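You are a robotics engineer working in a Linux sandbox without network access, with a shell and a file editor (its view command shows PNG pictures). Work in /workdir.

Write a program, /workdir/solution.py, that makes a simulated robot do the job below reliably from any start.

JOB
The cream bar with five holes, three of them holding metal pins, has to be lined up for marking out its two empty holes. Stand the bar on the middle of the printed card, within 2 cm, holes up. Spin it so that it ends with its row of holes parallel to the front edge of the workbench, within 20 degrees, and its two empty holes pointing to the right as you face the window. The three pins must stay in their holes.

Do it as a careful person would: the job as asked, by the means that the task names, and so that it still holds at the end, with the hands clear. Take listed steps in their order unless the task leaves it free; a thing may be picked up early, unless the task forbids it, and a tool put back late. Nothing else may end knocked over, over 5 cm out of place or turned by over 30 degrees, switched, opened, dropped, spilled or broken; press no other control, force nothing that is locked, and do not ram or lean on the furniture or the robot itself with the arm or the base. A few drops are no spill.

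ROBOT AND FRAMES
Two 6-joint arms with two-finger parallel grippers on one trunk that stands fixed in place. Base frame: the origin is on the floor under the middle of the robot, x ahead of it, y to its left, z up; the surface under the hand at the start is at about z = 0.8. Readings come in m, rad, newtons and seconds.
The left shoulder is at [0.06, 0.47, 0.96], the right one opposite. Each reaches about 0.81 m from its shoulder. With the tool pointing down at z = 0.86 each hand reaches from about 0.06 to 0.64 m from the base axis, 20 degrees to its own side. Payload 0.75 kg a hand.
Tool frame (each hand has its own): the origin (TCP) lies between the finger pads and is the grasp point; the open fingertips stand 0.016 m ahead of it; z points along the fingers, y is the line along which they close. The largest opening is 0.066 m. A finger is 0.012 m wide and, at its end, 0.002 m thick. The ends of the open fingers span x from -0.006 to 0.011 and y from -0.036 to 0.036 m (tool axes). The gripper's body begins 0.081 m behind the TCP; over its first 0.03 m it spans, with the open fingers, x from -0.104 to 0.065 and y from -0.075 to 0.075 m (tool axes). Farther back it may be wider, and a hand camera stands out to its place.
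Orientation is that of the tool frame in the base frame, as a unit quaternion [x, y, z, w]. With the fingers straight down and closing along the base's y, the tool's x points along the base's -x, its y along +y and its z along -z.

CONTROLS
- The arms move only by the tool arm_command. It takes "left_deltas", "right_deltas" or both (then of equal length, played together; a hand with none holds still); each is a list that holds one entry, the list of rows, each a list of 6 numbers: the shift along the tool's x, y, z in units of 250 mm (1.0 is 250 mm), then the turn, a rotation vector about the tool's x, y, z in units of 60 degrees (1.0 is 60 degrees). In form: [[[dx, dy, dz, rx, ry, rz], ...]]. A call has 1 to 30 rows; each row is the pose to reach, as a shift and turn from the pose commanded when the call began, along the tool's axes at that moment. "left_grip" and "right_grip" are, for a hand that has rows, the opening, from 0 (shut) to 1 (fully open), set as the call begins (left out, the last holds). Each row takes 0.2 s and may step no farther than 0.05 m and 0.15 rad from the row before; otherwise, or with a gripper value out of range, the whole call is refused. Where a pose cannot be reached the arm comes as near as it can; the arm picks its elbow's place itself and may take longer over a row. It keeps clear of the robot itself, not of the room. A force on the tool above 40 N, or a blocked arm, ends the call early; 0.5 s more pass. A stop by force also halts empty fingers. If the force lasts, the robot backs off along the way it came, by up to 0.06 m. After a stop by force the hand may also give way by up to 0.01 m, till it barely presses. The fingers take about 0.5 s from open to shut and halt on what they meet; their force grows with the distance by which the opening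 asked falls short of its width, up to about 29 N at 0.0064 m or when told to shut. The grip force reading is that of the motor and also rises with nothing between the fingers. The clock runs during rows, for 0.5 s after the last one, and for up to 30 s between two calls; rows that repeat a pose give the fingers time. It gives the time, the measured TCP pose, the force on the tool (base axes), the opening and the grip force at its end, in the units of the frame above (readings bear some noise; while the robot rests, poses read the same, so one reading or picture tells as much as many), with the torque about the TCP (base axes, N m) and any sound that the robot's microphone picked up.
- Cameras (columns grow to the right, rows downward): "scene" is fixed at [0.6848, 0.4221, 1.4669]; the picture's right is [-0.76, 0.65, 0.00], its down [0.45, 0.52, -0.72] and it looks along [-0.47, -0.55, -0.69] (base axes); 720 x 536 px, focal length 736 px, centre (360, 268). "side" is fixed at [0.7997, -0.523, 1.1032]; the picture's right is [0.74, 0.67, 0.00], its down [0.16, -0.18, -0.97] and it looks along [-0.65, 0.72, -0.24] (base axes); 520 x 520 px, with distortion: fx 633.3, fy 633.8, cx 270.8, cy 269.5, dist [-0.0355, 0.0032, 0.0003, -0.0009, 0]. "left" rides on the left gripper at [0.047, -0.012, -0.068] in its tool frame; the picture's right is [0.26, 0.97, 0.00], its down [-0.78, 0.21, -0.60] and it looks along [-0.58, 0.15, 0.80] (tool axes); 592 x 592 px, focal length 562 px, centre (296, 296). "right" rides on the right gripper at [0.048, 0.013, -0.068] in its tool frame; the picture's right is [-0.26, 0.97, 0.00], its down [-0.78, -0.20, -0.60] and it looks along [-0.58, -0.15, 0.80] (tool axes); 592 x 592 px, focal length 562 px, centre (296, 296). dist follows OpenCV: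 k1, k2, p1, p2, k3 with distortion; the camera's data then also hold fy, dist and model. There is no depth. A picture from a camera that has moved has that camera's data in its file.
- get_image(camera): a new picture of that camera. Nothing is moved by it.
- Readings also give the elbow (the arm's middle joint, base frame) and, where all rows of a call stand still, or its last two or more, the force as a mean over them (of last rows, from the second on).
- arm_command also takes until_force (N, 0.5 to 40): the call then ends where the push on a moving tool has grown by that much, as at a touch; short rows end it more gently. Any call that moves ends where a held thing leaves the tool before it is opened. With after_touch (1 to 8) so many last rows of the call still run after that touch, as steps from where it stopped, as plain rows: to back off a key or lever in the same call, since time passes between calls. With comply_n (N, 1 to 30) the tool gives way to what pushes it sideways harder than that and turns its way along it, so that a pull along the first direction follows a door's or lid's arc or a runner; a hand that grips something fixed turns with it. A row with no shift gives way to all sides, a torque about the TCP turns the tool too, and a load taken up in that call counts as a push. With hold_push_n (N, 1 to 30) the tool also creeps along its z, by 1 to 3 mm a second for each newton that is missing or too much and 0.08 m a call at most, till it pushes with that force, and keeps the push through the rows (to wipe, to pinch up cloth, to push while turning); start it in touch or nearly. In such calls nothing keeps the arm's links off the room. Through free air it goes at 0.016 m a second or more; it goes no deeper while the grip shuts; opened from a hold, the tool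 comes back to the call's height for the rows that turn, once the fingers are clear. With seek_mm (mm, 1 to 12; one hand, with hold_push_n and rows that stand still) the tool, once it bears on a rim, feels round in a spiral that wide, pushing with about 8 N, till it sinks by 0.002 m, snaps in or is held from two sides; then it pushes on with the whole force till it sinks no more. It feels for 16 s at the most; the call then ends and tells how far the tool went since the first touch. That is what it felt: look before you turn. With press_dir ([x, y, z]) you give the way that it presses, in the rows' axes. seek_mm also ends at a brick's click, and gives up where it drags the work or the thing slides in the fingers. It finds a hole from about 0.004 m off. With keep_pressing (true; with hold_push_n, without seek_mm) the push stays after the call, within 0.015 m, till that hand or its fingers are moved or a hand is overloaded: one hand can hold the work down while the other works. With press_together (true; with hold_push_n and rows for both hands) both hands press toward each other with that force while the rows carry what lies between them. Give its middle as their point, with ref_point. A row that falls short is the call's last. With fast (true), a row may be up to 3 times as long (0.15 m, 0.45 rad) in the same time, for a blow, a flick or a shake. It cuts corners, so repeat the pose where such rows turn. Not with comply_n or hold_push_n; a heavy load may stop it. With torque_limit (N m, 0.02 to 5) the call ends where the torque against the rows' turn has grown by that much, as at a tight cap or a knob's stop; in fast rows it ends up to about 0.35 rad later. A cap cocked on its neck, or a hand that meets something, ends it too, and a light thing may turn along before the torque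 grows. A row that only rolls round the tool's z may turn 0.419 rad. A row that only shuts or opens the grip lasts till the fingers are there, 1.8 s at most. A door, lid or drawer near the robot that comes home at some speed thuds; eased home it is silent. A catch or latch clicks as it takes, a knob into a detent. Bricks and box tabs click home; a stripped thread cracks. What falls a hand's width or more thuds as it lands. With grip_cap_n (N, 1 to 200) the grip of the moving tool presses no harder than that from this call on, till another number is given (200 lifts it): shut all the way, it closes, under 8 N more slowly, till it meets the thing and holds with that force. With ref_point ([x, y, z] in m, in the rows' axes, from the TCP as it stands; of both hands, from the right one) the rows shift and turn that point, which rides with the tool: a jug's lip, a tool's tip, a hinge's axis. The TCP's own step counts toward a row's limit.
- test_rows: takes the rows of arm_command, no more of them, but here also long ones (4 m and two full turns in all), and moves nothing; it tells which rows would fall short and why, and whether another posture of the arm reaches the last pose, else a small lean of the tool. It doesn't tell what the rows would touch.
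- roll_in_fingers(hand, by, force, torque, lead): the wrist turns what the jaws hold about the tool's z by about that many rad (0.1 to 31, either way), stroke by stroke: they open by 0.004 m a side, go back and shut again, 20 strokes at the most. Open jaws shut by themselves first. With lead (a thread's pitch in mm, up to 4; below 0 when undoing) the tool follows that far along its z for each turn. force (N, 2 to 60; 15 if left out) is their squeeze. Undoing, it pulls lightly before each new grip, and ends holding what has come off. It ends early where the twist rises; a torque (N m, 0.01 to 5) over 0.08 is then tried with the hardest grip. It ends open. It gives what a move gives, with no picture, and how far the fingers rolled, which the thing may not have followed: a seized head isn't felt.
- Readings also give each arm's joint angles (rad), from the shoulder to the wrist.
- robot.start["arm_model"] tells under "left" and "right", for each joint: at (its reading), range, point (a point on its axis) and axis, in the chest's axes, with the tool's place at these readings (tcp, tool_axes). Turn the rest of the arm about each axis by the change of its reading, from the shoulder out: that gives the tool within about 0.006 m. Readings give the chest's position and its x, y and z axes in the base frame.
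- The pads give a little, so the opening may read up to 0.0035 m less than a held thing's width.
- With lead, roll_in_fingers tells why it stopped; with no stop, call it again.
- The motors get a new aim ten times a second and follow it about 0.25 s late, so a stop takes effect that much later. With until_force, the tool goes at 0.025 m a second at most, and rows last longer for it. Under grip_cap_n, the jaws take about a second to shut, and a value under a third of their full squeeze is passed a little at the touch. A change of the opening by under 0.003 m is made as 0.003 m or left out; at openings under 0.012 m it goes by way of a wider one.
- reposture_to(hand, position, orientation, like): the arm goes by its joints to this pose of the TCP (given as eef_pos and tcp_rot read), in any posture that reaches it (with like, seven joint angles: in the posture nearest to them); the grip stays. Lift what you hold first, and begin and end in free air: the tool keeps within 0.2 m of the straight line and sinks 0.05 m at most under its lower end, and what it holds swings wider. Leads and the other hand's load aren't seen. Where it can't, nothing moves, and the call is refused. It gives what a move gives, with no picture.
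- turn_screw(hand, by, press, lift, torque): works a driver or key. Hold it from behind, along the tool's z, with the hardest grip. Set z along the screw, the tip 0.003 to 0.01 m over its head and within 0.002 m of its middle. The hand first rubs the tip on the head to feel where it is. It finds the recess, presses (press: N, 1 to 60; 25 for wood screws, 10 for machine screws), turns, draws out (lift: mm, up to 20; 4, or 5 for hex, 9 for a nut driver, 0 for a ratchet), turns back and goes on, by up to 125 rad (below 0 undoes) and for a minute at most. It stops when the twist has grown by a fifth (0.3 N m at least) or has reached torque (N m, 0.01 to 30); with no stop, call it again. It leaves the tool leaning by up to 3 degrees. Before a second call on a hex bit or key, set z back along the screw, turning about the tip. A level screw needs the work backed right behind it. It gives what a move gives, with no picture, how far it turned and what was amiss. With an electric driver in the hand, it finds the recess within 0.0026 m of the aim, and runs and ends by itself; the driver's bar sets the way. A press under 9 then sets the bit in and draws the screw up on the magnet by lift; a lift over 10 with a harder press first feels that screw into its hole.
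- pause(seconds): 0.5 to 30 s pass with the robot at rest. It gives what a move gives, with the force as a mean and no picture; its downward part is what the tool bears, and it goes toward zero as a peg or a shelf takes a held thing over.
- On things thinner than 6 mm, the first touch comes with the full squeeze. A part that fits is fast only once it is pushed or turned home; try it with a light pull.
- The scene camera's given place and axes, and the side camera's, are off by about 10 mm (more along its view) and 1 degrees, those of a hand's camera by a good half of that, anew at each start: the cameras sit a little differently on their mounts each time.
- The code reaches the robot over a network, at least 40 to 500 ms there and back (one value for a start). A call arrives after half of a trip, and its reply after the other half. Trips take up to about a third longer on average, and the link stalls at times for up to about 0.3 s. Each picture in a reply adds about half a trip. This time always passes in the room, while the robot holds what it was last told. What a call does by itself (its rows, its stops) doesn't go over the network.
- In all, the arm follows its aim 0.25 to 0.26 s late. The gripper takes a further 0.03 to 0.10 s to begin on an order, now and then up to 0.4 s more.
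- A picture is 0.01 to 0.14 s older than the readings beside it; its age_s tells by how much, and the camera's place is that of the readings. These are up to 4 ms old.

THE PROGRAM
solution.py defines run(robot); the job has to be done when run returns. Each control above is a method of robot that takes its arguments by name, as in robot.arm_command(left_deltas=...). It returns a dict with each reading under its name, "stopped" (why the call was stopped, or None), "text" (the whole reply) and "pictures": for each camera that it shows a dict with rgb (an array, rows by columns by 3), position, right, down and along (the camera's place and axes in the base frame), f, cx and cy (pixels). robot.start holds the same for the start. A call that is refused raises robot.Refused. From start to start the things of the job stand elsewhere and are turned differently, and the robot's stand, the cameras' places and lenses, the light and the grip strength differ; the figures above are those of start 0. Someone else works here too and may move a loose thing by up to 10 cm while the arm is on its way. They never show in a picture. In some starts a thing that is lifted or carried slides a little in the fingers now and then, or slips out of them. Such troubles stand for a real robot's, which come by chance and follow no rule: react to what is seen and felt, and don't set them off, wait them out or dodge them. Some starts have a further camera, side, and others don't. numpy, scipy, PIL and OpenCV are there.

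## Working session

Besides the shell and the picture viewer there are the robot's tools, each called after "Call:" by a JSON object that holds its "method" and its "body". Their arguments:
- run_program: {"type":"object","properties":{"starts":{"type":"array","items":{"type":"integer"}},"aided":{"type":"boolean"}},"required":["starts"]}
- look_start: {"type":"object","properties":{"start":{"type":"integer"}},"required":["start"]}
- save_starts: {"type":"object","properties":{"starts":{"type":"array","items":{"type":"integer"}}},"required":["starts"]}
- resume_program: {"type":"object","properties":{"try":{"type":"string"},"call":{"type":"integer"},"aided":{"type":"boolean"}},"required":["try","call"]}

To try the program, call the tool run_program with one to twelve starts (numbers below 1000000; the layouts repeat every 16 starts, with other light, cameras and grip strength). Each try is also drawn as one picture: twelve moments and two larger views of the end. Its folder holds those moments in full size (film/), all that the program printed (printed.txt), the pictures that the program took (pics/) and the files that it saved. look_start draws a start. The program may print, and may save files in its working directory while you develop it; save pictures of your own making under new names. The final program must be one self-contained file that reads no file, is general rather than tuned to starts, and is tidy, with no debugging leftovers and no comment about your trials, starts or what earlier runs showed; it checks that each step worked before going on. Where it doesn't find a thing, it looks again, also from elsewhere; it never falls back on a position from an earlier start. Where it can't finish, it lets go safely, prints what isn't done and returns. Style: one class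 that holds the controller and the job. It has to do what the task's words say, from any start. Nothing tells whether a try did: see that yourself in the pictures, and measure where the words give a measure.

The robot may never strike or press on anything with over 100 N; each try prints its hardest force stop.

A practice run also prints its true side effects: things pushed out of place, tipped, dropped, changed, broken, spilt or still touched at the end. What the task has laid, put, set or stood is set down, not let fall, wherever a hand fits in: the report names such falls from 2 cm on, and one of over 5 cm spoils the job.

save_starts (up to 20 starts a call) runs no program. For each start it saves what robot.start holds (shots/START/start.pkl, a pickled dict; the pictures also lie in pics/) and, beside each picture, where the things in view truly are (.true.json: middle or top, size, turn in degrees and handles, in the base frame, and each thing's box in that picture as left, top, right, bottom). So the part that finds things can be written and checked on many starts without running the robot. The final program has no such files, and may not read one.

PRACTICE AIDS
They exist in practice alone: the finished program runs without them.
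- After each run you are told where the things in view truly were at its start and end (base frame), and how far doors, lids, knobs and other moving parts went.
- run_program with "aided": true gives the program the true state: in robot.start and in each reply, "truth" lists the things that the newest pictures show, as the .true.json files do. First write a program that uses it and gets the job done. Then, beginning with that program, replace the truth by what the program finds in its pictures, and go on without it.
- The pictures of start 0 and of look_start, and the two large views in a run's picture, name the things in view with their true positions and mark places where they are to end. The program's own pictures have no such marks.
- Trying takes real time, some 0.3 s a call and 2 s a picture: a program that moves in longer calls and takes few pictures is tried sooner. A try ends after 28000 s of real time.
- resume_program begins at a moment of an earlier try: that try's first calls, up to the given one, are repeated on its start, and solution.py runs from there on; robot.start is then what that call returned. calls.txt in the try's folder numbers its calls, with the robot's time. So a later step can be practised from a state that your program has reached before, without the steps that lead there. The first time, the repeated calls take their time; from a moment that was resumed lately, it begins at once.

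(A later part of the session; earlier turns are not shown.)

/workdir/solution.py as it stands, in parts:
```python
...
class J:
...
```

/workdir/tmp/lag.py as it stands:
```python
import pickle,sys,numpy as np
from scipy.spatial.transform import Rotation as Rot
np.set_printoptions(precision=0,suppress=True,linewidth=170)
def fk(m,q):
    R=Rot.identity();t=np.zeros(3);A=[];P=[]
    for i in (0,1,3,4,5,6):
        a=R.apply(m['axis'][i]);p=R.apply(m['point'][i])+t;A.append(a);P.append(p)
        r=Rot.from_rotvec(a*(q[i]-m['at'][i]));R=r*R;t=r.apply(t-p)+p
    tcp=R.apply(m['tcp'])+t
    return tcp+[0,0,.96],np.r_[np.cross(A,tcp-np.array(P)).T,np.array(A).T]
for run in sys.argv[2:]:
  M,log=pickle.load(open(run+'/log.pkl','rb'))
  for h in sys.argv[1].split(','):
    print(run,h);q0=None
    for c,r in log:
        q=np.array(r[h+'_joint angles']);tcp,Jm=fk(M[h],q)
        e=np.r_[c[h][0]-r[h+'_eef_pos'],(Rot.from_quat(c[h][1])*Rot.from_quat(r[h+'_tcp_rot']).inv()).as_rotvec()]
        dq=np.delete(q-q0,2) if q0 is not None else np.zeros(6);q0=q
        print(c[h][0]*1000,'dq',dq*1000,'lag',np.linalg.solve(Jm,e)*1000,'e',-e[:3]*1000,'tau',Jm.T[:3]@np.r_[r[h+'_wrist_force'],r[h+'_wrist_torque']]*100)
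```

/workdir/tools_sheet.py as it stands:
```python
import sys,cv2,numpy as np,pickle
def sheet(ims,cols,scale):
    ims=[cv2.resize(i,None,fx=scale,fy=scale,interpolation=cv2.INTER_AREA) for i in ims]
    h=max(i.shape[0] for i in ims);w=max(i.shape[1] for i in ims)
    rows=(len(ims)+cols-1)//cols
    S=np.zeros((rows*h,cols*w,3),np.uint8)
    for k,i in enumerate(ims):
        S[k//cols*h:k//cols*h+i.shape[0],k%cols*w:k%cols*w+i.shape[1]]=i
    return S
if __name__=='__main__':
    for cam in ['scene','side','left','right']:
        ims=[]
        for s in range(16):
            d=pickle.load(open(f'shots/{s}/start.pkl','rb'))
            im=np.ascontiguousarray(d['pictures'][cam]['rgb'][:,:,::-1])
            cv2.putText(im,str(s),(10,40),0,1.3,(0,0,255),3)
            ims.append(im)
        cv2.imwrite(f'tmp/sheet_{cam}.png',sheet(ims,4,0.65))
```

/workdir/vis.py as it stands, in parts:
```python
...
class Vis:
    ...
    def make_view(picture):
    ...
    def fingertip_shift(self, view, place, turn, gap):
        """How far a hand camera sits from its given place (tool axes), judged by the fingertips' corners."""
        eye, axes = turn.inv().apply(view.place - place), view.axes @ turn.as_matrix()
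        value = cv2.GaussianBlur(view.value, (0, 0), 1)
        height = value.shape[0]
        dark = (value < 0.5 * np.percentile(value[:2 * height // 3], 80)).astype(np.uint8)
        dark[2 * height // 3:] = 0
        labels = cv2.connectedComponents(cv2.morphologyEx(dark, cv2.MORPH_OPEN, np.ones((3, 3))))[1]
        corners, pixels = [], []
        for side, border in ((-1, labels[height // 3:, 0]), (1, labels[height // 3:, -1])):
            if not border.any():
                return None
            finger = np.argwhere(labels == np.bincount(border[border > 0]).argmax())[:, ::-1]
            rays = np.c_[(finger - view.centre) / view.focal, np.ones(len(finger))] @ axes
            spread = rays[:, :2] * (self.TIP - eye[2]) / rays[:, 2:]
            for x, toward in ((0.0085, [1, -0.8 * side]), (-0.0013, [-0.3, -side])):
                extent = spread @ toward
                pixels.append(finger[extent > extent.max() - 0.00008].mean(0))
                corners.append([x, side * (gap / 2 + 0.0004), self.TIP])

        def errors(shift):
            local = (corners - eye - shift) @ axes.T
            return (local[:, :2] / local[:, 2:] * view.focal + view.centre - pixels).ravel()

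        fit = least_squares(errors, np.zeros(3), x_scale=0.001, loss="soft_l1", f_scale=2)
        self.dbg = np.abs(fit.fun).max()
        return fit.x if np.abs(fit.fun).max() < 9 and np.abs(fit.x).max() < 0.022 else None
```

Call:
{"method": "run_program", "body": {"starts": [0,1,2]}}

```text
start 0: the program ran to its end; ended at 41 s after 31 calls; force stops 0; side effects: none; picture: runs/008_start0/film.png
truly, at the start (base frame, m): pin rack middle [0.4, 0.1, 0.811], turned -30.0 degrees; test card middle [0.457, -0.08, 0.8], turned 0.0 degrees; dowel pin middle [0.352, 0.128, 0.831], turned -30.0 degrees; dowel pin middle [0.376, 0.114, 0.831], turned -30.0 degrees; dowel pin middle [0.4, 0.1, 0.831], turned -30.0 degrees
truly, at the end (base frame, m): pin rack middle [0.4, 0.1, 0.811], turned -30.0 degrees; test card middle [0.457, -0.08, 0.8], turned 0.0 degrees; dowel pin middle [0.352, 0.128, 0.831], turned -30.0 degrees; dowel pin middle [0.376, 0.114, 0.831], turned -30.0 degrees; dowel pin middle [0.4, 0.1, 0.831], turned -30.0 degrees
truly, parts that move: vise release button slides from 0 (shut) to 6 (open) mm: -0 at the start, -0 to -0 on the way, -0 at the end; vise jaw slides from 0 (shut) to 97 (open) mm: 61.6 at the start, 61.6 to 61.6 on the way, 61.6 at the end

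start 1: the program ran to its end; ended at 48 s after 31 calls; force stops 0; side effects: none; picture: runs/008_start1/film.png
truly, at the start (base frame, m): pin rack middle [0.45, 0.1, 0.811], turned -30.0 degrees; test card middle [0.439, -0.053, 0.8], turned -46.0 degrees; dowel pin middle [0.402, 0.128, 0.831], turned -30.0 degrees; dowel pin middle [0.426, 0.114, 0.831], turned -30.0 degrees; dowel pin middle [0.45, 0.1, 0.831], turned -30.0 degrees
truly, at the end (base frame, m): pin rack middle [0.45, 0.1, 0.811], turned -30.0 degrees; test card middle [0.439, -0.053, 0.8], turned -46.0 degrees; dowel pin middle [0.402, 0.128, 0.831], turned -30.0 degrees; dowel pin middle [0.426, 0.114, 0.831], turned -30.0 degrees; dowel pin middle [0.45, 0.1, 0.831], turned -30.0 degrees
truly, parts that move: vise release button slides from 0 (shut) to 6 (open) mm: -0 at the start, -0 to -0 on the way, -0 at the end

start 2: the program ran to its end; ended at 39 s after 31 calls; force stops 0; side effects: none; picture: runs/008_start2/film.png
truly, at the start (base frame, m): pin rack middle [0.4, 0.05, 0.811], turned -30.0 degrees; test card middle [0.311, -0.215, 0.8], turned 19.0 degrees; dowel pin middle [0.352, 0.078, 0.831], turned -30.0 degrees; dowel pin middle [0.376, 0.064, 0.831], turned -30.0 degrees; dowel pin middle [0.4, 0.05, 0.831], turned -30.0 degrees
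truly, at the end (base frame, m): pin rack middle [0.4, 0.05, 0.811], turned -30.0 degrees; test card middle [0.311, -0.215, 0.8], turned 19.0 degrees; dowel pin middle [0.352, 0.078, 0.831], turned -30.0 degrees; dowel pin middle [0.376, 0.064, 0.831], turned -30.0 degrees; dowel pin middle [0.4, 0.05, 0.831], turned -30.0 degrees
truly, parts that move: vise release button slides from 0 (shut) to 6 (open) mm: -0 at the start, -0 to -0 on the way, -0 at the end; vise handle turns from 0 (shut) to 360 (open) degrees: 0 at the start, 0 to 0 on the way, 0 at the end; vise jaw slides from 0 (shut) to 97 (open) mm: 61.6 at the start, 61.6 to 61.6 on the way, 61.6 at the end
```

```bash
cd /workdir; python tmp/lag.py left runs/008_start0 | sed 's/\.//g; s/  */ /g'; for s in 1 2; do python tmp/lag.py left,right runs/008_start$s | sed 's/\.//g; s/  */ /g' | awk 'NR%32==1||NR%32==4||NR%32==11||NR%32==15||NR%32==17||NR%32==26'; done
```

```text
runs/008_start0 left
[ 300 250 1050] dq [0 0 0 0 0 0] lag [ -3 -21 18 2 -14 -6] e [ 2 -2 -2] tau [ 17 16 -419]
[ 450 160 1000] dq [ -70 594 -674 0 70 -73] lag [-3 7 -3 0 -9 -2] e [-3 1 3] tau [ 30 240 580]
[450 160 950] dq [ 0 14 129 0 -150 -2] lag [ -1 4 17 1 -20 -0] e [-0 -1 7] tau [ 7 -232 -221]
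[450 160 950] dq [ 0 0 6 0 -2 0] lag [ -1 5 11 -0 -16 -0] e [-1 -0 6] tau [ 7 -229 -210]
[450 160 958] dq [ 0 0 -6 0 14 0] lag [-1 0 -4 -0 -7 0] e [-2 1 -1] tau [ -7 233 533]
[450 160 966] dq [ 0 0 -21 0 25 0] lag [-1 -4 -1 1 -8 -0] e [-2 1 -2] tau [ 2 305 563]
[450 160 974] dq [ 0 0 -26 0 26 0] lag [-1 -6 -1 1 -7 -0] e [-2 1 -3] tau [ 39 198 435]
[450 160 982] dq [ 0 0 -28 0 28 0] lag [ -1 -8 4 1 -10 -0] e [-1 0 -3] tau [ 28 282 525]
[450 160 990] dq [ 0 0 -24 0 24 0] lag [-1 -8 2 1 -7 -0] e [-1 0 -3] tau [ -7 264 525]
[450 160 990] dq [ 0 1 -2 0 0 0] lag [-2 -7 3 1 -7 -0] e [-1 -0 -3] tau [ 25 205 431]
[450 160 970] dq [ 0 0 49 0 -54 0] lag [ -1 -5 17 1 -19 -0] e [-0 -0 3] tau [ 50 -247 -308]
[450 160 950] dq [ 0 0 58 0 -63 0] lag [ -1 4 12 0 -15 0] e [-1 -0 5] tau [ -19 -231 -238]
[400 160 950] dq [ 64 -103 221 -2 -84 -426] lag [ 1 -32 14 1 -19 -7] e [ -0 1 -11] tau [ -55 -60 -564]
[350 160 950] dq [ -15 -249 384 241 -338 -628] lag [ -1 -26 21 10 -30 -9] e [ 0 1 -6] tau [ -56 35 -432]
[400 160 950] dq [ -21 35 -78 -127 -68 529] lag [ 1 8 -0 -5 -16 6] e [-3 1 3] tau [ 49 -9 223]
[450 160 950] dq [ -28 316 -517 -110 485 516] lag [ -2 4 2 -1 -12 7] e [-2 0 2] tau [ 9 225 584]
[ 330 300 1000] dq [-110 -599 691 -2 -82 -103] lag [ -1 -28 23 -1 -12 2] e [ 4 -3 -2] tau [ 12 -50 -454]
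[330 300 950] dq [ -2 9 126 2 -155 -3] lag [ 1 12 17 -3 -25 7] e [ 0 -0 9] tau [ 45 -165 -200]
[330 300 950] dq [-2 1 3 0 -6 0] lag [ 2 12 13 -3 -20 8] e [ 0 -0 7] tau [ 31 -148 -139]
[330 300 958] dq [ 0 0 -5 0 19 0] lag [ 1 3 -1 -1 -12 5] e [-2 2 1] tau [ 5 131 387]
[330 300 966] dq [ 0 0 -17 0 28 0] lag [ -0 -7 1 0 -13 5] e [-2 1 -2] tau [ -4 194 315]
[330 300 974] dq [ 0 0 -18 0 27 0] lag [ 1 -15 -1 -1 -12 5] e [-2 2 -5] tau [ -7 255 241]
[330 300 982] dq [ 0 -3 -21 0 26 0] lag [ 2 -21 1 -1 -11 6] e [-1 1 -6] tau [ 47 243 173]
[330 300 990] dq [ 0 -5 -19 0 24 0] lag [ 1 -22 0 -1 -9 5] e [-1 1 -7] tau [-18 223 150]
[330 300 990] dq [ 0 -4 -2 0 4 0] lag [ 2 -20 2 -3 -11 6] e [-1 1 -6] tau [ 42 212 125]
[330 300 970] dq [ 0 0 34 0 -56 0] lag [ 1 -1 19 -2 -26 7] e [ 0 -0 5] tau [ 17 -105 -256]
[330 300 950] dq [ 0 11 41 0 -65 0] lag [ 2 12 20 -3 -26 8] e [ 1 -0 9] tau [ -2 -200 -250]
[280 300 950] dq [ 91 -102 145 0 -19 -402] lag [ 8 -16 17 -3 -16 3] e [2 0 0] tau [ 9 -14 -417]
[230 300 950] dq [ -58 -270 262 270 -166 -684] lag [ -1 -6 10 3 -18 -6] e [-1 0 1] tau [ -39 -19 -374]
[280 300 950] dq [ -28 66 -56 -113 -115 510] lag [ 1 14 1 2 -20 2] e [-3 2 3] tau [ 25 130 491]
[330 300 950] dq [ -5 311 -333 -157 285 571] lag [ 1 9 3 0 -11 10] e [-1 1 4] tau [ 2 97 477]
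runs/008_start1 left
[450 160 950] dq [ 0 12 119 0 -139 -2] lag [ -2 3 20 -1 -25 -3] e [-1 -1 8] tau [ -3 -276 -191]
[450 160 990] dq [ 0 0 -2 0 2 0] lag [ -1 -11 2 -0 -11 -2] e [-2 0 -5] tau [ 1 221 370]
[350 160 950] dq [ -9 -254 389 236 -346 -619] lag [ -4 -22 8 6 -13 -10] e [-1 -0 -7] tau [ -48 37 -425]
[450 160 950] dq [ -30 316 -522 -109 480 517] lag [-3 8 -7 -3 -4 11] e [-3 -0 2] tau [ 13 176 534]
[330 300 990] dq [ 0 0 -3 0 2 0] lag [ 2 -21 -4 -5 -5 7] e [-2 1 -8] tau [ -3 240 113]
runs/008_start1 right
[ 450 -160 950] dq [ 0 7 127 0 -142 -2] lag [ -5 9 23 2 -28 -2] e [-2 1 11] tau [ 18 -268 -211]
[ 450 -160 990] dq [ 0 0 -1 0 2 0] lag [-1 -5 -2 -1 -5 -0] e [-2 -0 -3] tau [ 24 228 407]
[ 350 -160 950] dq [ -14 -248 386 241 -345 -623] lag [ 1 -26 13 5 -15 -5] e [ 1 -0 -8] tau [ -71 6 -484]
[ 450 -160 950] dq [ -28 315 -509 -110 475 522] lag [-1 10 -7 -6 -2 8] e [-3 -0 3] tau [ 59 205 589]
[ 330 -300 990] dq [ 2 -4 -2 0 2 0] lag [ 5 -19 -1 -7 -3 10] e [-0 -0 -6] tau [-46 208 88]
runs/008_start2 left
[450 160 950] dq [ 0 5 147 0 -159 0] lag [ 1 6 29 -1 -32 -2] e [ 0 -0 12] tau [ -9 -231 -155]
[450 160 990] dq [ 0 1 -2 0 0 0] lag [ 2 -8 11 -2 -14 -2] e [ 0 1 -0] tau [ 41 191 407]
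[350 160 950] dq [ -13 -252 391 237 -345 -626] lag [ -4 -23 17 12 -24 -12] e [-1 0 -6] tau [ -5 34 -446]
[450 160 950] dq [ -28 309 -508 -108 473 529] lag [ -2 10 3 -3 -14 -1] e [-3 -0 6] tau [ 65 183 573]
[330 300 990] dq [0 0 0 0 1 0] lag [ 2 -14 1 -2 -14 3] e [-2 1 -4] tau [ -7 243 121]
runs/008_start2 right
[ 450 -160 950] dq [ -2 19 121 0 -148 -2] lag [ -3 1 14 3 -10 -6] e [0 2 5] tau [ 34 -301 -251]
[ 450 -160 990] dq [ 0 0 -3 0 2 0] lag [ -2 -13 -6 2 -2 -5] e [-2 -0 -8] tau [ 4 278 400]
[ 350 -160 950] dq [ -12 -255 397 239 -356 -625] lag [ -5 -26 9 11 -13 -16] e [-1 -0 -9] tau [ -63 -36 -532]
[ 450 -160 950] dq [ -27 313 -511 -114 477 524] lag [-3 6 -9 1 -5 4] e [-3 -1 1] tau [ 4 130 560]
[ 330 -300 990] dq [ 0 -1 -1 0 0 0] lag [ -4 -22 -2 3 -6 -1] e [-1 -0 -8] tau [ 3 160 6]
```

Call:
{"method": "run_program", "body": {"starts": [0], "aided": true}}

```text
start 0: the program ran to its end; ended at 18 s after 15 calls; force stops 0; side effects: none; picture: runs/009_start0/film.png
truly, at the start (base frame, m): pin rack middle [0.4, 0.1, 0.811], turned -30.0 degrees; test card middle [0.457, -0.08, 0.8], turned 0.0 degrees; dowel pin middle [0.352, 0.128, 0.831], turned -30.0 degrees; dowel pin middle [0.376, 0.114, 0.831], turned -30.0 degrees; dowel pin middle [0.4, 0.1, 0.831], turned -30.0 degrees
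truly, at the end (base frame, m): pin rack middle [0.4, 0.1, 0.811], turned -30.0 degrees; test card middle [0.457, -0.08, 0.8], turned 0.0 degrees; dowel pin middle [0.352, 0.128, 0.831], turned -30.0 degrees; dowel pin middle [0.376, 0.114, 0.831], turned -30.0 degrees; dowel pin middle [0.4, 0.1, 0.831], turned -30.0 degrees; medium bolt middle [0.643, -0.501, 0.807], turned -76.0 degrees; medium bolt middle [0.652, -0.527, 0.807], turned -8.0 degrees; parts bin middle [0.664, -0.54, 0.838], turned -90.0 degrees; short bolt middle [0.671, -0.53, 0.814], turned -139.0 degrees; short bolt middle [0.675, -0.528, 0.807], turned -123.0 degrees; medium bolt middle [0.683, -0.508, 0.807], turned -112.0 degrees; medium bolt middle [0.682, -0.534, 0.807], turned -124.0 degrees
  2.2 park l d[-28.2 316.8   1.2] -> [ 301.9  450.2 1028.9] gap 66.1 Fz 2.0 bar [0.4, 0.1, 0.811] y-30.0 t0  
  4.9 park r d[  22.9 -366.   -37.7] -> [ 301.3 -450.  1028.1] gap 66.1 Fz 5.5 bar [0.4, 0.1, 0.811] y-30.0 t0  
  look 0 scene bar [0.4, 0.1, 0.811] y-30.0 t0
    find (array([393. ,  99.6, 821.4]), array([  0.1,   0. , -29.7]), 0.96, {'bla': 1.0, 'bra': 1.0, 'inn': 1.0, 'out': 1.0, 'rim': 0.81})
    card (array([449.6, -77.2, 799.4]), 360.1, 0.85)
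PLAN left 0 0 [360.   0. 822.] -90
    mount None
  8.9 calibrate l d[ -1.  -51.6 -48.6] -> [298.1 400.7 987. ] gap 66.1 Fz 5.9 bar [0.4, 0.1, 0.811] y-30.0 t0  
  9.9 calibrate l d[0 0 0] -> [297.6 399.9 985.1] gap 50.2 Fz 6.3 bar [0.4, 0.1, 0.811] y-30.0 t0  
  look 1 left bar [0.4, 0.1, 0.811] y-30.0 t0
    mount None
  11.0 calibrate l d[0 0 0] -> [297.6 399.8 984.6] gap 66.1 Fz 2.6 bar [0.4, 0.1, 0.811] y-30.0 t0  
  12.4 calibrate l d[ -37.6 -149.8   -4.6] -> [260.  253.1 977.7] gap 66.1 Fz -3.3 bar [0.4, 0.1, 0.811] y-30.0 t0  
  13.4 calibrate l d[0 0 0] -> [259.8 250.4 977.8] gap 50.2 Fz -4.2 bar [0.4, 0.1, 0.811] y-30.0 t0  
  look 2 left bar [0.4, 0.1, 0.811] y-30.0 t0
    mount None
  14.8 calibrate l d[0 0 0] -> [259.9 250.1 977.8] gap 66.1 Fz -3.1 bar [0.4, 0.1, 0.811] y-30.0 t0  
  16.0 calibrate l d[80.1 49.9  2.2] -> [338.3 298.9 979.7] gap 66.1 Fz -4.7 bar [0.4, 0.1, 0.811] y-30.0 t0  
  17.1 calibrate l d[0 0 0] -> [339.3 299.3 980. ] gap 50.2 Fz -4.1 bar [0.4, 0.1, 0.811] y-30.0 t0  
  look 3 left bar [0.4, 0.1, 0.811] y-30.0 t0
    mount None
  18.3 calibrate l d[0 0 0] -> [339.7 299.5 980.1] gap 66.1 Fz 0.0 bar [0.4, 0.1, 0.811] y-30.0 t0  
Not done: the bar is not lined up on the card, because the left camera does not show the fingertips clearly.
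```

```bash
cd /workdir; R=$(ls -d runs/* | tail -1); echo $R; cut -c1-190 $R/printed.txt | sed 's/  */ /g; s/array//g'
```

```text
runs/009_start0
 2.2 park l d[-28.2 316.8 1.2] -> [ 301.9 450.2 1028.9] gap 66.1 Fz 2.0 bar [0.4, 0.1, 0.811] y-30.0 t0 
 4.9 park r d[ 22.9 -366. -37.7] -> [ 301.3 -450. 1028.1] gap 66.1 Fz 5.5 bar [0.4, 0.1, 0.811] y-30.0 t0 
 look 0 scene bar [0.4, 0.1, 0.811] y-30.0 t0
 find (([393. , 99.6, 821.4]), ([ 0.1, 0. , -29.7]), 0.96, {'bla': 1.0, 'bra': 1.0, 'inn': 1.0, 'out': 1.0, 'rim': 0.81})
 card (([449.6, -77.2, 799.4]), 360.1, 0.85)
PLAN left 0 0 [360. 0. 822.] -90
 mount None
 8.9 calibrate l d[ -1. -51.6 -48.6] -> [298.1 400.7 987. ] gap 66.1 Fz 5.9 bar [0.4, 0.1, 0.811] y-30.0 t0 
 9.9 calibrate l d[0 0 0] -> [297.6 399.9 985.1] gap 50.2 Fz 6.3 bar [0.4, 0.1, 0.811] y-30.0 t0 
 look 1 left bar [0.4, 0.1, 0.811] y-30.0 t0
 mount None
 11.0 calibrate l d[0 0 0] -> [297.6 399.8 984.6] gap 66.1 Fz 2.6 bar [0.4, 0.1, 0.811] y-30.0 t0 
 12.4 calibrate l d[ -37.6 -149.8 -4.6] -> [260. 253.1 977.7] gap 66.1 Fz -3.3 bar [0.4, 0.1, 0.811] y-30.0 t0 
 13.4 calibrate l d[0 0 0] -> [259.8 250.4 977.8] gap 50.2 Fz -4.2 bar [0.4, 0.1, 0.811] y-30.0 t0 
 look 2 left bar [0.4, 0.1, 0.811] y-30.0 t0
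 mount None
 14.8 calibrate l d[0 0 0] -> [259.9 250.1 977.8] gap 66.1 Fz -3.1 bar [0.4, 0.1, 0.811] y-30.0 t0 
 16.0 calibrate l d[80.1 49.9 2.2] -> [338.3 298.9 979.7] gap 66.1 Fz -4.7 bar [0.4, 0.1, 0.811] y-30.0 t0 
 17.1 calibrate l d[0 0 0] -> [339.3 299.3 980. ] gap 50.2 Fz -4.1 bar [0.4, 0.1, 0.811] y-30.0 t0 
 look 3 left bar [0.4, 0.1, 0.811] y-30.0 t0
 mount None
 18.3 calibrate l d[0 0 0] -> [339.7 299.5 980.1] gap 66.1 Fz 0.0 bar [0.4, 0.1, 0.811] y-30.0 t0 
Not done: the bar is not lined up on the card, because the left camera does not show the fingertips clearly.
```

```bash
cd /workdir; cat > tmp/m.py <<'E'
import pickle,numpy as np,sys
sys.path.insert(0,'.')
import main
from main import *
from tools_sheet import sheet
np.set_printoptions(precision=1,suppress=True,linewidth=200)
ls=main.least_squares;last={}
def spy(f,x,**k):
    r=ls(f,x,**k);last['r']=r;last['x']=x;last['px']=dict(zip(f.__code__.co_freevars,[c.cell_contents for c in f.__closure__]))['pixels'];return r
main.least_squares=spy
ims=[];R={'left':[],'right':[]}
for s in range(76):
    d=pickle.load(open(f'shots/{s}/start.pkl','rb'));J=BarOnCard(SimpleNamespace(start=d))
    for h in ('left','right'):
        m=J.find_mount(J.make_view(h,d['pictures'][h]),d);R[h].append(last['r'].fun)
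        if m is None and len(ims)<6:
            print(s,h,last['r'].fun,(last['r'].x-last['x'])*1000)
            im=np.ascontiguousarray(d['pictures'][h]['rgb'][60:400,:,::-1])
            for q,e in zip(last['px'],last['r'].fun.reshape(4,2)):
                cv2.circle(im,(int(q[0]),int(q[1])-60),3,(0,0,255),-1);cv2.circle(im,(int(q[0]+e[0]),int(q[1]+e[1])-60),3,(0,255,0),1)
            ims.append(im)
for h in R: print(h,np.median(R[h],0),np.percentile(np.abs(R[h]-np.median(R[h],0)),70,axis=0))
if ims:cv2.imwrite('tmp/a.png',sheet(ims,3,0.85))
E
python tmp/m.py
```

```text
0 left [  -2.    -0.3   57.9 -127.8    0.5    1.1   -1.3    2.6] [-1.5 -6.8  7.4]
1 right [  -0.1    0.1    0.     0.7   10.7    1.7  -47.4 -118.4] [ 1.4  3.4 -7.8]
4 left [-44.6 115.1   3.6  -2.5   0.6  -0.4  -0.2  -0.2] [-3.6  4.2  0.5]
5 right [  -0.4   -0.1    0.7    2.4    3.2    0.7  -80.4 -177.9] [ 3.6  5.3 -3.4]
12 left [ -2.4   0.1  12.5 -33.1   0.6   0.6  -1.1   2.1] [-0.5 -6.1  0.9]
13 right [ -0.6   0.5   1.2   3.1   1.1   0.   -2.  -10.3] [1.9 3.2 2.3]
left [-0.2  1.4  0.1 -2.1  0.4 -0.2 -0.3  0.6] [1.2 1.6 1.5 3.4 0.3 1.3 0.4 1.3]
right [-0.3 -0.3  0.2  0.5  0.4  1.6 -0.2 -1.9] [0.2 1.5 0.4 1.4 1.  1.5 0.9 3.2]
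```

View /workdir/tmp/a.png

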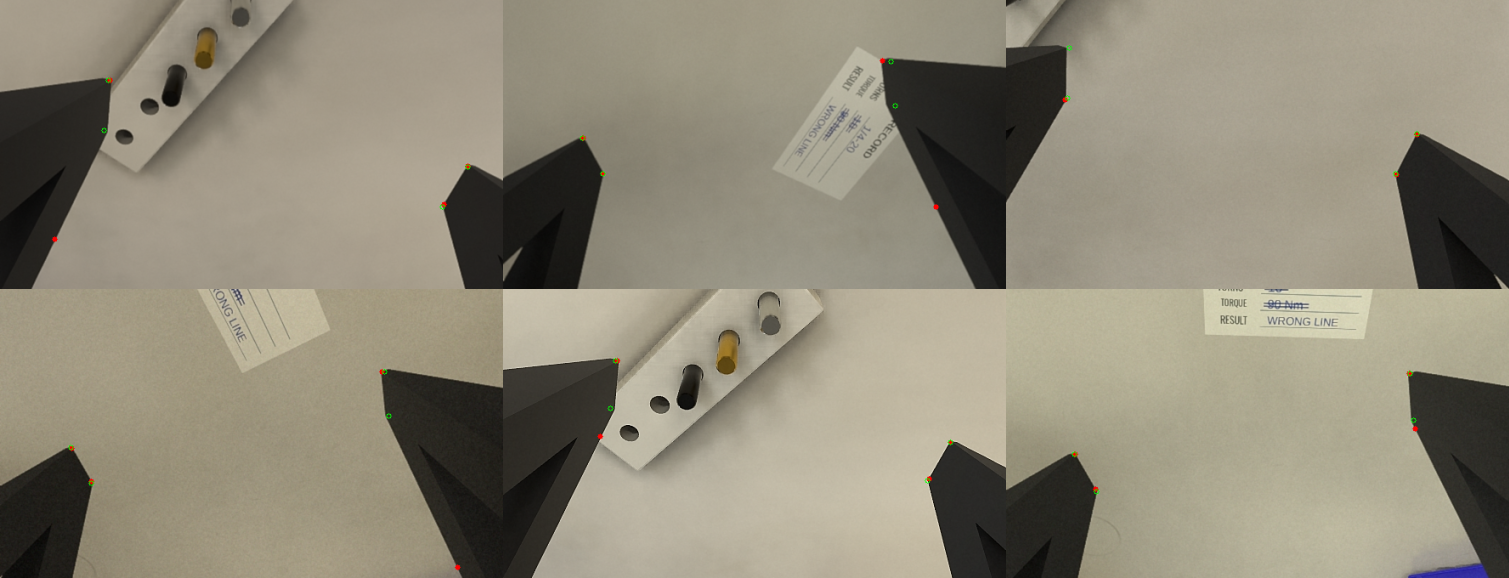

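```bash
cd /workdir; python - <<'E'
s=open('main.py').read()
a=s.index("        corners, pixels = [], []\n");b=s.index("        return fit.x, axes\n")
s=s[:a]+'''        half_gap, fingers = readings[view.camera + "_finger_gap"] / 2 + 0.0004, []
        for side, border in ((-1, labels[rows // 3:, 0]), (1, labels[rows // 3:, -1])):
            if not border.any():
                return None
            pixels = np.argwhere(labels == np.bincount(border[border > 0]).argmax())[:, ::-1]
            rays = np.c_[(pixels - view.centre) / view.focal, np.ones(len(pixels))] @ axes
            corners = np.array([[x, side * half_gap, self.FINGERTIP] for x in self.TIP_CORNERS])
            fingers.append((rays, corners, np.array([[1, 0.5, 0, -0.1], [-0.6 * side, -side, -side, -side]])))

        def extents(rays, directions):
            return (rays[:, :2] / rays[:, 2:] @ directions).max(0) * view.focal[0]

        def errors(place):
            return np.concatenate([extents(corners - place, directions) - extents(rays, directions)
                                   for rays, corners, directions in fingers])

        fit = least_squares(errors, eye, x_scale=0.001)
        if np.abs(fit.fun).max() > 4 or np.abs(fit.x - eye).max() > 0.025:
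            return None
'''+s[b:]
s=s.replace('''    FINGERTIP, PAD_X, WRIST = 0.0165, 0.003, 0.2  # in tool axes, from the TCP
''','''    FINGERTIP, WRIST = 0.0165, 0.2  # ahead of and behind the TCP
    TIP_CORNERS, PAD_X = (0.0085, -0.0013), 0.003  # along the tool's x
''')
open('main.py','w').write(s)
E
cat > tmp/m.py <<'E'
import pickle,numpy as np,sys
sys.path.insert(0,'.')
import main
from main import *
np.set_printoptions(precision=1,suppress=True,linewidth=200)
ls=main.least_squares;last={}
def spy(f,x,**k):
    r=ls(f,x,**k);last['r']=r;last['x']=x;return r
main.least_squares=spy
R={'left':[],'right':[]};X=[]
for s in range(76):
    d=pickle.load(open(f'shots/{s}/start.pkl','rb'));J=BarOnCard(SimpleNamespace(start=d))
    for h in ('left','right'):
        m=J.find_mount(J.make_view(h,d['pictures'][h]),d);R[h].append(last['r'].fun)
        if m is None: print(s,h,last['r'].fun,(last['r'].x-last['x'])*1000)
        else: X.append((last['r'].x-last['x'])*1000)
        if s==0 and h=='left':print((last['r'].x-last['x'])*1000)
for h in R: print(h,np.median(R[h],0),np.percentile(np.abs(R[h]).max(1),[50,70,85]))
print(np.mean(X,0),np.std(X,0))
d=pickle.load(open(f'shots/0/start.pkl','rb'))
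for l in pickle.load(open('runs/009_start0/log.pkl','rb'))[1:]:
    v=J.make_view('left',l['pic']);R=Rotation.from_matrix(v.axes.T@np.array([[.2558,.9667,0],[-.776,.2053,-.5965],[-.5766,.1526,.8026]]))
    J.find_mount(v,{'left_tcp_rot':R.as_quat(),'left_eef_pos':v.place-R.apply([.0466,-.0116,-.0669]),'left_finger_gap':0.0502});print(last['r'].fun,(last['r'].x-last['x'])*1000)
E
python tmp/m.py
```

```text
[-1.3 -7.   6.7]
4 left [-48.4 -13.2  15.4  26.9  49.2  12.2 -17.9 -23.8] [-10.1  -2.   -6.3]
7 left [-0.9  5.6 -2.8 -2.3 -1.9 -0.3  0.3  1.1] [-1.2  3.9  4.4]
14 left [-22.5  -6.1   6.   13.6  22.5   6.4  -8.4 -11.5] [  9.    0.1 -14.3]
15 left [-12.7  -2.6   3.4   6.8  12.4   3.2  -4.8  -5.9] [-1.5  0.9 -6.9]
17 left [-35.4 -10.   10.7  20.6  36.    9.4 -13.2 -17.7] [ -7.7  -7.  -10.3]
19 left [-18.1  -4.7   4.6  11.   18.    5.   -6.8  -9.1] [  9.5  -9.5 -20.5]
41 left [-38.2  -8.   13.6  17.    6.   66.7 -24.9 -45.8] [ 18.6   3.4 -27.4]
44 left [-4.2 -1.1  0.9  2.7  4.1  1.3 -1.7 -2.1] [ 4.3  3.1 -6.5]
49 left [ 4.7  5.1 -5.8 -2.1 -6.4 -1.5  1.9  3.4] [ 8.2 -5.6 -4. ]
51 left [-11.5  -2.9   1.2   8.6  11.8   2.9  -4.4  -5.5] [-2.8 -6.2  3.9]
52 left [-55.6 -15.2  17.9  30.6  56.6  13.9 -20.6 -27.2] [-8.  -6.  -6.3]
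54 left [-61.3 -16.2  20.3  32.8  61.9  15.6 -22.1 -30.5] [ -8.2 -18.6 -18.3]
60 left [-0.9  6.5 -2.6 -3.5 -2.4 -0.5  0.6  1.3] [-2.7 -8.4 -2.6]
64 left [-0.9  6.1 -2.5 -3.1 -2.2 -0.4  0.6  1. ] [-1.6  2.  -4.3]
70 left [-14.5  -2.6   5.    6.2  14.    3.5  -5.4  -6.5] [ 2.7 -1.9 -4.8]
70 right [ 4.   1.6 -1.9 -2.1 -4.2 -1.2  1.1  2.6] [-1.4 -5.1  8. ]
left [-0.9  0.5 -0.2  0.2  0.4  0.2 -0.5  0. ] [1.2 2.2 6.3]
right [ 0.9  0.5 -0.8 -0.2 -1.2  0.2  0.   0.5] [1.5 1.9 2.4]
[ 0.2 -0.6 -1.1] [4.5 4.  5.3]
[ 0.7  1.4 -0.9 -0.9 -1.1 -0.5 -0.   1.2] [-1.  -7.2  6.2]
[ 0.7  1.4 -0.8 -0.9 -1.1 -0.5 -0.   1.2] [-1.  -7.2  6.2]
[ 0.7  1.4 -0.8 -0.9 -1.1 -0.5 -0.   1.2] [-1.  -7.2  6.2]
```

```bash
cd /workdir; cat main.py debug.py > solution.py; cat > tmp/p.sh <<'E'
#!/bin/bash
cut -c1-200 /workdir/runs/$1/printed.txt | sed 's/array//g; s/  */ /g; s/\[ /[/g; s/ ,/,/g' | sed "s/'//g"
E
chmod +x tmp/p.sh
```

```text
(no output)
```

Call:
{"method": "run_program", "body": {"starts": [0], "aided": true}}

```text
start 0: the program ran to its end; ended at 178 s after 121 calls; force stops 0; side effects: pin rack tipped; pin rack is still touched; dowel pin is still touched; dowel pin is still touched; dowel pin is still touched; picture: runs/010_start0/film.png
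truly, at the start (base frame, m): pin rack middle [0.4, 0.1, 0.811], turned -30.0 degrees; test card middle [0.457, -0.08, 0.8], turned 0.0 degrees; dowel pin middle [0.352, 0.128, 0.831], turned -30.0 degrees; dowel pin middle [0.376, 0.114, 0.831], turned -30.0 degrees; dowel pin middle [0.4, 0.1, 0.831], turned -30.0 degrees
truly, at the end (base frame, m): pin rack middle [0.198, -0.155, 0.805], turned -90.0 degrees; test card middle [0.457, -0.08, 0.8], turned 0.0 degrees; dowel pin middle [0.187, -0.155, 0.822], turned -89.0 degrees; dowel pin middle [0.187, -0.127, 0.822], turned -89.0 degrees; medium bolt middle [0.643, -0.501, 0.807], turned -76.0 degrees; dowel pin middle [0.187, -0.099, 0.822], turned -90.0 degrees; medium bolt middle [0.652, -0.527, 0.807], turned -8.0 degrees; parts bin middle [0.664, -0.54, 0.838], turned -90.0 degrees; short bolt middle [0.671, -0.53, 0.814], turned -139.0 degrees; short bolt middle [0.675, -0.528, 0.807], turned -123.0 degrees; medium bolt middle [0.683, -0.508, 0.807], turned -112.0 degrees
truly, parts that move: vise release button slides from 0 (shut) to 6 (open) mm: -0 at the start, -0 to -0 on the way, -0 at the end
86)
  131.7 park r d[  52.5 -368.1  -48.5] -> [ 300.4 -449.2 1028.7] gap 66.1 Fz 5.5 bar [0.198, -0.155, 0.805] y-90.0 t38  
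  134.3 lookouts l d[ -59.3 -368.1   51.7] -> [ 241.    83.2 1076.7] gap 65.4 Fz -8.5 bar [0.198, -0.155, 0.805] y-90.0 t38  
  look 21 left bar [0.198, -0.155, 0.805] y-90.0 t38
    find None
    card None
  140.0 park l d[ 59.  366.8 -46.7] -> [ 299.9  446.3 1027.7] gap 65.4 Fz 5.1 bar [0.198, -0.155, 0.805] y-90.0 t38  
  142.8 lookouts r d[-159.8  331.4   72.5] -> [ 136.1 -119.6 1100.6] gap 66.1 Fz -9.6 bar [0.198, -0.155, 0.805] y-90.0 t38  
  look 22 right bar [0.198, -0.155, 0.805] y-90.0 t38
    find None
    card (array([477.2, -83.6, 800. ]), 358.5, 0.81)
  148.1 park r d[ 163.9 -330.4  -70.6] -> [ 298.2 -446.9 1029.1] gap 66.1 Fz -0.4 bar [0.198, -0.155, 0.805] y-90.0 t38  
  150.9 lookouts l d[-158.7 -326.9   72.9] -> [ 139.8  122.3 1098.3] gap 65.4 Fz -10.2 bar [0.198, -0.155, 0.805] y-90.0 t38  
  look 23 left bar [0.198, -0.155, 0.805] y-90.0 t38
    find None
    card None
  156.0 park l d[160.2 327.7 -68.3] -> [ 295.9  445.9 1032.2] gap 65.4 Fz -0.2 bar [0.198, -0.155, 0.805] y-90.0 t38  
  158.4 lookouts r d[ 60.4 348.6  21.5] -> [ 357.6 -103.1 1047.2] gap 66.1 Fz -8.2 bar [0.198, -0.155, 0.805] y-90.0 t38  
  look 24 right bar [0.198, -0.155, 0.805] y-90.0 t38
    find None
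    card (array([463.4, -85.4, 800. ]), 358.7, 0.89)
  162.5 park r d[ -57.6 -346.9  -17.2] -> [ 304.8 -444.3 1028.2] gap 66.1 Fz 4.9 bar [0.198, -0.155, 0.805] y-90.0 t38  
  165.0 lookouts l d[  62.9 -347.6   18.1] -> [ 362.5  102.3 1045.6] gap 65.4 Fz -9.2 bar [0.198, -0.155, 0.805] y-90.0 t38  
  look 25 left bar [0.198, -0.155, 0.805] y-90.0 t38
    find None
    card None
  170.5 park l d[-62.5 347.7 -15.6] -> [ 303.6  445.7 1028. ] gap 65.4 Fz 3.3 bar [0.198, -0.155, 0.805] y-90.0 t38  
  172.3 lookouts r d[-83.3 185.2  52.5] -> [ 216.3 -264.5 1077.8] gap 66.1 Fz -9.2 bar [0.198, -0.155, 0.805] y-90.0 t38  
  look 26 right bar [0.198, -0.155, 0.805] y-90.0 t38
    find None
    card None
  176.2 park r d[  83.7 -185.5  -47.8] -> [ 299.4 -443.8 1035.1] gap 66.1 Fz 7.7 bar [0.198, -0.155, 0.805] y-90.0 t38  
  178.0 lookouts l d[ -82.1 -187.4   53. ] -> [ 215.9  261.9 1077.1] gap 65.4 Fz -8.4 bar [0.198, -0.155, 0.805] y-90.0 t38  
  look 27 left bar [0.198, -0.155, 0.805] y-90.0 t38
    find None
    card (array([163.2, 397.6, 800. ]), 300.6, 0.75)
Not done: the bar is not lined up on the card, because the bar with its pins was not found.
```

```bash
cd /workdir; tmp/p.sh 010_start0 | head -90
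```

```text
 2.2 park l d[-28.2 316.8 1.2] -> [301.9 450.2 1028.9] gap 66.1 Fz 2.0 bar [0.4, 0.1, 0.811] y-30.0 t0 
 4.9 park r d[22.9 -366. -37.7] -> [301.3 -450. 1028.1] gap 66.1 Fz 5.5 bar [0.4, 0.1, 0.811] y-30.0 t0 
 look 0 scene bar [0.4, 0.1, 0.811] y-30.0 t0
 find (([393., 99.6, 821.4]), ([0.1, 0., -29.7]), 0.96, {bla: 1.0, bra: 1.0, inn: 1.0, out: 1.0, rim: 0.81})
 card (([449.6, -77.2, 799.4]), 360.1, 0.85)
PLAN left 0 0 [360. 0. 822.] -90
 mount [45.3 -18.6 -60.2]
 10.3 pick l d[35.7 -319.9 -102.1] -> [336.4 132.8 928.5] gap 66.1 Fz -3.3 bar [0.4, 0.1, 0.811] y-30.0 t0 
 look 1 left bar [0.4, 0.1, 0.811] y-30.0 t0
 find (([398.7, 104.7, 820. ]), ([-1.4, -0.2, -26.5]), 1.0, {bla: 1.0, bra: 1.0, inn: 1.0, out: 1.0, rim: 1.0})
 12.6 pick l d[55.6 -25.6 -75.1] -> [388.6 107. 853.6] gap 66.1 Fz 1.4 bar [0.4, 0.1, 0.811] y-30.0 t0 
 look 2 left bar [0.4, 0.1, 0.811] y-30.0 t0
 follow (([399.3, 102.7, 821.3]), ([-0.1, 0., -29.8]), 0.96, {bla: 1.0, bra: 1.0, inn: 1.0, out: 1.0, rim: 0.82})
 innovation [1.6 -0.2 1.4] [-0.1 0. -0.1]
 14.4 pick l d[4.7 -0.8 -32.8] -> [398. 103.3 825. ] gap 66.1 Fz 5.2 bar [0.4, 0.1, 0.811] y-30.0 t0 
 15.2 pick l d[-4.7 2.9 -4.2] -> [393.6 107.3 818.1] gap 66.1 Fz 2.8 bar [0.4, 0.1, 0.811] y-30.0 t0 
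 look 3 left bar [0.4, 0.1, 0.811] y-30.0 t0
 follow (([400.4, 102.3, 821.6]), ([0.1, 0.3, -29.4]), 0.98, {bla: 1.0, bra: 1.0, inn: 1.0, out: 1.0, rim: 0.89})
 innovation [1.2 0.1 0.3] [0.1 0.3 0.3]
 16.3 pick l d[0.7 -1.6 3.1] -> [391.5 108.4 818. ] gap 66.1 Fz 0.2 bar [0.4, 0.1, 0.811] y-30.0 t0 
 17.2 pick l d[2.8 -2.7 3.2] -> [394.5 104.9 823. ] gap 66.1 Fz 0.9 bar [0.4, 0.1, 0.811] y-30.0 t0 
 look 4 left bar [0.4, 0.1, 0.811] y-30.0 t0
 follow (([400.2, 102.2, 821.4]), ([-0.1, -0., -29.9]), 0.97, {bla: 1.0, bra: 1.0, inn: 1.0, out: 1.0, rim: 0.88})
 innovation [-0.1 -0.1 -0.3] [-0.1 -0. -0.2]
 18.9 pick l d[0 0 0] -> [394.6 104.7 823. ] gap 43.3 Fz 4.3 bar [0.4, 0.099, 0.811] y-30.0 t0 
 20.2 carry l d[0. 0. 18.] -> [391.7 107.9 825.6] gap 43.3 Fz -6.8 bar [0.397, 0.103, 0.813] y-30.0 t2 
 21.2 carry l d[0. 0. 15.4] -> [390.3 109.5 830. ] gap 43.3 Fz -11.4 bar [0.395, 0.105, 0.818] y-30.0 t3 
 22.3 carry l d[0. 0. 11.] -> [390.1 109.4 840.8] gap 43.3 Fz -11.7 bar [0.395, 0.105, 0.828] y-30.0 t3 
 23.6 carry l d[-5.7 -25.2 -2.8] -> [387.1 82.6 854.6] gap 43.3 Fz -3.6 bar [0.392, 0.076, 0.843] y-44.0 t1 
 24.8 carry l d[-8.4 -23.5 -16.6] -> [378.7 56.9 844.7] gap 43.3 Fz -2.1 bar [0.382, 0.049, 0.833] y-60.0 t1 
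 26.0 carry l d[-5.7 -23. -6.7] -> [374.1 33.7 837.5] gap 43.3 Fz -2.4 bar [0.375, 0.025, 0.826] y-75.0 t1 
 27.2 carry l d[-6.8 -24.9 0.5] -> [367.6 9.9 837.9] gap 43.3 Fz -1.9 bar [0.367, 0.001, 0.826] y-90.0 t1 
 look 5 left bar [0.367, 0.001, 0.826] y-90.0 t1
 follow (([367.3, 4.2, 836.6]), ([-0.9, 0.3, -90.4]), 0.98, {bla: 1.0, bra: 1.0, inn: 1.0, out: 1.0, rim: 0.91})
 innovation [-0.4 -0.2 0.4] [-0.4 -0.1 -0.1]
 28.7 set_down l d[-0. -0. -20.] -> [369.2 7.1 823.2] gap 43.3 Fz 7.2 bar [0.369, -0.002, 0.811] y-90.0 t1 
 29.8 set_down l d[-0. -0. -7.] -> [369.6 6.6 823.2] gap 43.3 Fz 15.4 bar [0.369, -0.003, 0.811] y-91.0 t1 
 30.8 set_down l d[-0. -0. -7.] -> [370.9 4.5 822.8] gap 43.3 Fz 17.3 bar [0.37, -0.005, 0.811] y-91.0 t1 
 31.9 set_down l d[0. 0. 18.] -> [368.4 7. 823.2] gap 43.3 Fz -0.6 bar [0.368, -0.002, 0.811] y-90.0 t0 
 32.9 let_go l d[0 0 0] -> [368. 7.1 823.1] gap 65.4 Fz 0.9 bar [0.368, -0.002, 0.811] y-90.0 t0 
 34.7 let_go l d[0. 0. 86.9] -> [366.6 8.5 888.2] gap 65.4 Fz -7.7 bar [0.368, -0.002, 0.811] y-90.0 t0 
 36.1 let_go l d[0. 0. 101.8] -> [364.3 11.3 1012.9] gap 65.4 Fz -5.0 bar [0.368, -0.002, 0.811] y-90.0 t0 
 39.5 park l d[-64.3 438.7 17.1] -> [302.5 446.8 1026.7] gap 65.4 Fz 3.5 bar [0.368, -0.002, 0.811] y-90.0 t0 
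 look 6 scene bar [0.368, -0.002, 0.811] y-90.0 t0
 find (([362., -1., 821.5]), ([0.1, 0.7, -90.8]), 0.98, {bla: 1.0, bra: 0.92, inn: 1.0, out: 1.0, rim: 0.96})
 card (([450.1, -77.2, 799.5]), 360.2, 0.78)
PLAN right 3.1 8 [450.1 -77.2 822. ] -90
 mount [47.4 12.3 -64.4]
 46.2 pick r d[61.4 391.5 -109.2] -> [360.3 -63.6 919.9] gap 66.1 Fz -3.3 bar [0.368, -0.002, 0.811] y-90.0 t0 
 look 7 right bar [0.368, -0.002, 0.811] y-90.0 t0
 find (([371., -4.7, 816.5]), ([0.8, -2.1, -90.7]), 0.99, {bla: 1.0, bra: 1.0, inn: 1.0, out: 1.0, rim: 0.96})
 48.6 pick r d[9.5 75.6 -66.7] -> [370.5 13.6 852.6] gap 66.1 Fz -1.0 bar [0.368, -0.002, 0.811] y-90.0 t0 
 look 8 right bar [0.368, -0.002, 0.811] y-90.0 t0
 follow (([367.6, -0.8, 819.2]), ([0.3, 0.1, -90.9]), 0.98, {bla: 1.0, bra: 1.0, rim: 0.93})
 innovation [-0.1 -2.1 0.6] [0.3 0.1 -0.1]
 50.3 pick r d[-2.9 -1.5 -32.7] -> [368.8 15.5 825. ] gap 66.1 Fz 5.0 bar [0.368, -0.002, 0.811] y-90.0 t0 
 51.1 pick r d[-1.2 -3.4 -5.1] -> [366.4 11.9 816.3] gap 66.1 Fz 3.9 bar [0.368, -0.002, 0.811] y-90.0 t0 
 look 9 right bar [0.368, -0.002, 0.811] y-90.0 t0
 follow (([367.2, 0.1, 819.5]), ([-0.1, -0.4, -90.8]), 0.99, {bla: 1.0, bra: 1.0, inn: 1.0, rim: 0.96})
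 innovation [-1. -0.3 0.2] [-0.1 -0.4 -0. ]
 52.3 pick r d[1. 1.2 3.7] -> [365.8 11. 818.1] gap 66.1 Fz 0.4 bar [0.368, -0.002, 0.811] y-90.0 t0 
 look 10 right bar [0.368, -0.002, 0.811] y-90.0 t0
 follow (([367.2, 0.1, 819.3]), ([-0.1, -0.2, -90.8]), 0.98, {bla: 1.0, bra: 1.0, inn: 1.0, rim: 0.91})
 innovation [-0. -0. -0.] [-0.1 -0.2 -0. ]
 54.0 pick r d[0 0 0] -> [366.3 11.2 818.6] gap 43.7 Fz 0.6 bar [0.367, -0.002, 0.811] y-90.0 t0 
 55.3 carry r d[0. 0. 18.] -> [365.1 8.8 823.9] gap 43.7 Fz -6.0 bar [0.365, -0.005, 0.817] y-90.0 t1 
 56.3 carry r d[0. 0. 12.7] -> [363. 6.1 825.4] gap 43.7 Fz -8.1 bar [0.363, -0.007, 0.818] y-90.0 t2 
 57.4 carry r d[0. 0. 11.2] -> [362. 4.3 829.4] gap 43.7 Fz -11.4 bar [0.362, -0.009, 0.822] y-90.0 t3 
 58.2 carry r d[0. 0. 7.2] -> [362. 4.5 837. ] gap 43.7 Fz -11.1 bar [0.362, -0.009, 0.83] y-90.0 t3 
 59.4 carry r d[31.1 -23.1 -3.4] -> [392.9 -15. 838. ] gap 43.7 Fz -5.2 bar [0.393, -0.028, 0.83] y-90.0 t0 
 60.6 carry r d[31.3 -26.8 -4.4] -> [424.8 -40.4 837.8] gap 43.7 Fz -6.7 bar [0.425, -0.053, 0.83] y-90.0 t1 
 61.7 carry r d[30.5 -24.5 -4.2] -> [457.3 -62.3 849.8] gap 43.7 Fz -3.4 bar [0.458, -0.075, 0.842] y-90.0 t2 
 look 11 right bar [0.458, -0.075, 0.842] y-90.0 t2
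 follow (([456.9, -73.4, 850.1]), ([1.9, 0.8, -89.6]), 0.95, {bla: 1.0, bra: 1.0, inn: 1.0, rim: 0.79})
 innovation [-0. -0.4 -0.1] [1.1 -0.5 0.3]
 62.8 carry r d[-2. -2.6 -0. ] -> [455.8 -64.1 845.7] gap 43.7 Fz 0.3 bar [0.456, -0.077, 0.838] y-89.0 t2 
 64.0 set_down r d[-0. -0. -20.] -> [456.3 -64.2 835.2] gap 43.7 Fz 2.3 bar [0.457, -0.076, 0.827] y-90.0 t3 
 65.0 set_down r d[-0. -0. -7.] -> [456.9 -63.3 828. ] gap 43.7 Fz 2.8 bar [0.458, -0.076, 0.82] y-90.0 t3 
 66.1 set_down r d[-0. -0. -7.] -> [457. -63.6 822.4] gap 43.7 Fz 4.2 bar [0.458, -0.076, 0.814] y-90.0 t3 
 67.3 set_down r d[-0. -0. -7.] -> [457.2 -63.3 819.8] gap 43.7 Fz 10.6 bar [0.458, -0.076, 0.812] y-90.0 t1 
 68.3 set_down r d[-0. -0. -7.] -> [458.2 -61.8 819.5] gap 43.7 Fz 14.8 bar [0.459, -0.074, 0.812] y-89.0 t1 
 69.3 set_down r d[-0. -0. -7.] -> [459.2 -60.6 818.9] gap 43.7 Fz 19.1 bar [0.46, -0.073, 0.812] y-89.0 t1 
 70.4 set_down r d[0. 0. 18.] -> [456.5 -62.9 819.1] gap 43.7 Fz 0.5 bar [0.458, -0.075, 0.812] y-89.0 t1 
 71.4 let_go r d[0 0 0] -> [457.4 -63.8 819. ] gap 65.7 Fz 2.0 bar [0.458, -0.075, 0.811] y-89.0 t0 
 73.5 let_go r d[0. 0. 91.] -> [454. -65.7 884.8] gap 65.7 Fz -7.8 bar [0.458, -0.075, 0.811] y-89.0 t0 
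 74.7 let_go r d[0. 0. 105.2] -> [452.6 -66.9 1009.8] gap 65.7 Fz -8.9 bar [0.458, -0.075, 0.811] y-89.0 t0 
 78.2 park r d[-152.6 -383.1 20.2] -> [302.8 -446.5 1029. ] gap 65.7 Fz 4.1 bar [0.458, -0.075, 0.811] y-89.0 t0 
 look 12 scene bar [0.458, -0.075, 0.811] y-89.0 t0
 find (([450.4, -72.3, 821.6]), ([0.1, 0.4, -89.4]), 1.0, {bla: 1.0, bra: 1.0, inn: 1.0, out: 1.0, rim: 0.98})
 card (([174., -151.5, 799.6]), 269.9, 0.65)
```

```bash
cd /workdir; cat > tmp/a.py <<'E'
import pickle,numpy as np,sys
sys.path.insert(0,'.')
from main import *
from tools_sheet import sheet
L=pickle.load(open('runs/010_start0/log.pkl','rb'))
ims=[np.ascontiguousarray(L[i]['pic']['rgb'][:,:,::-1]) for i in (12,27,7,10,11,4)]
ims[0]=cv2.resize(ims[0][120:460,40:380],(592,592),interpolation=cv2.INTER_CUBIC)
cv2.imwrite('tmp/a.png',sheet(ims,3,0.75))
E
python tmp/a.py
```

```text
(no output)
```

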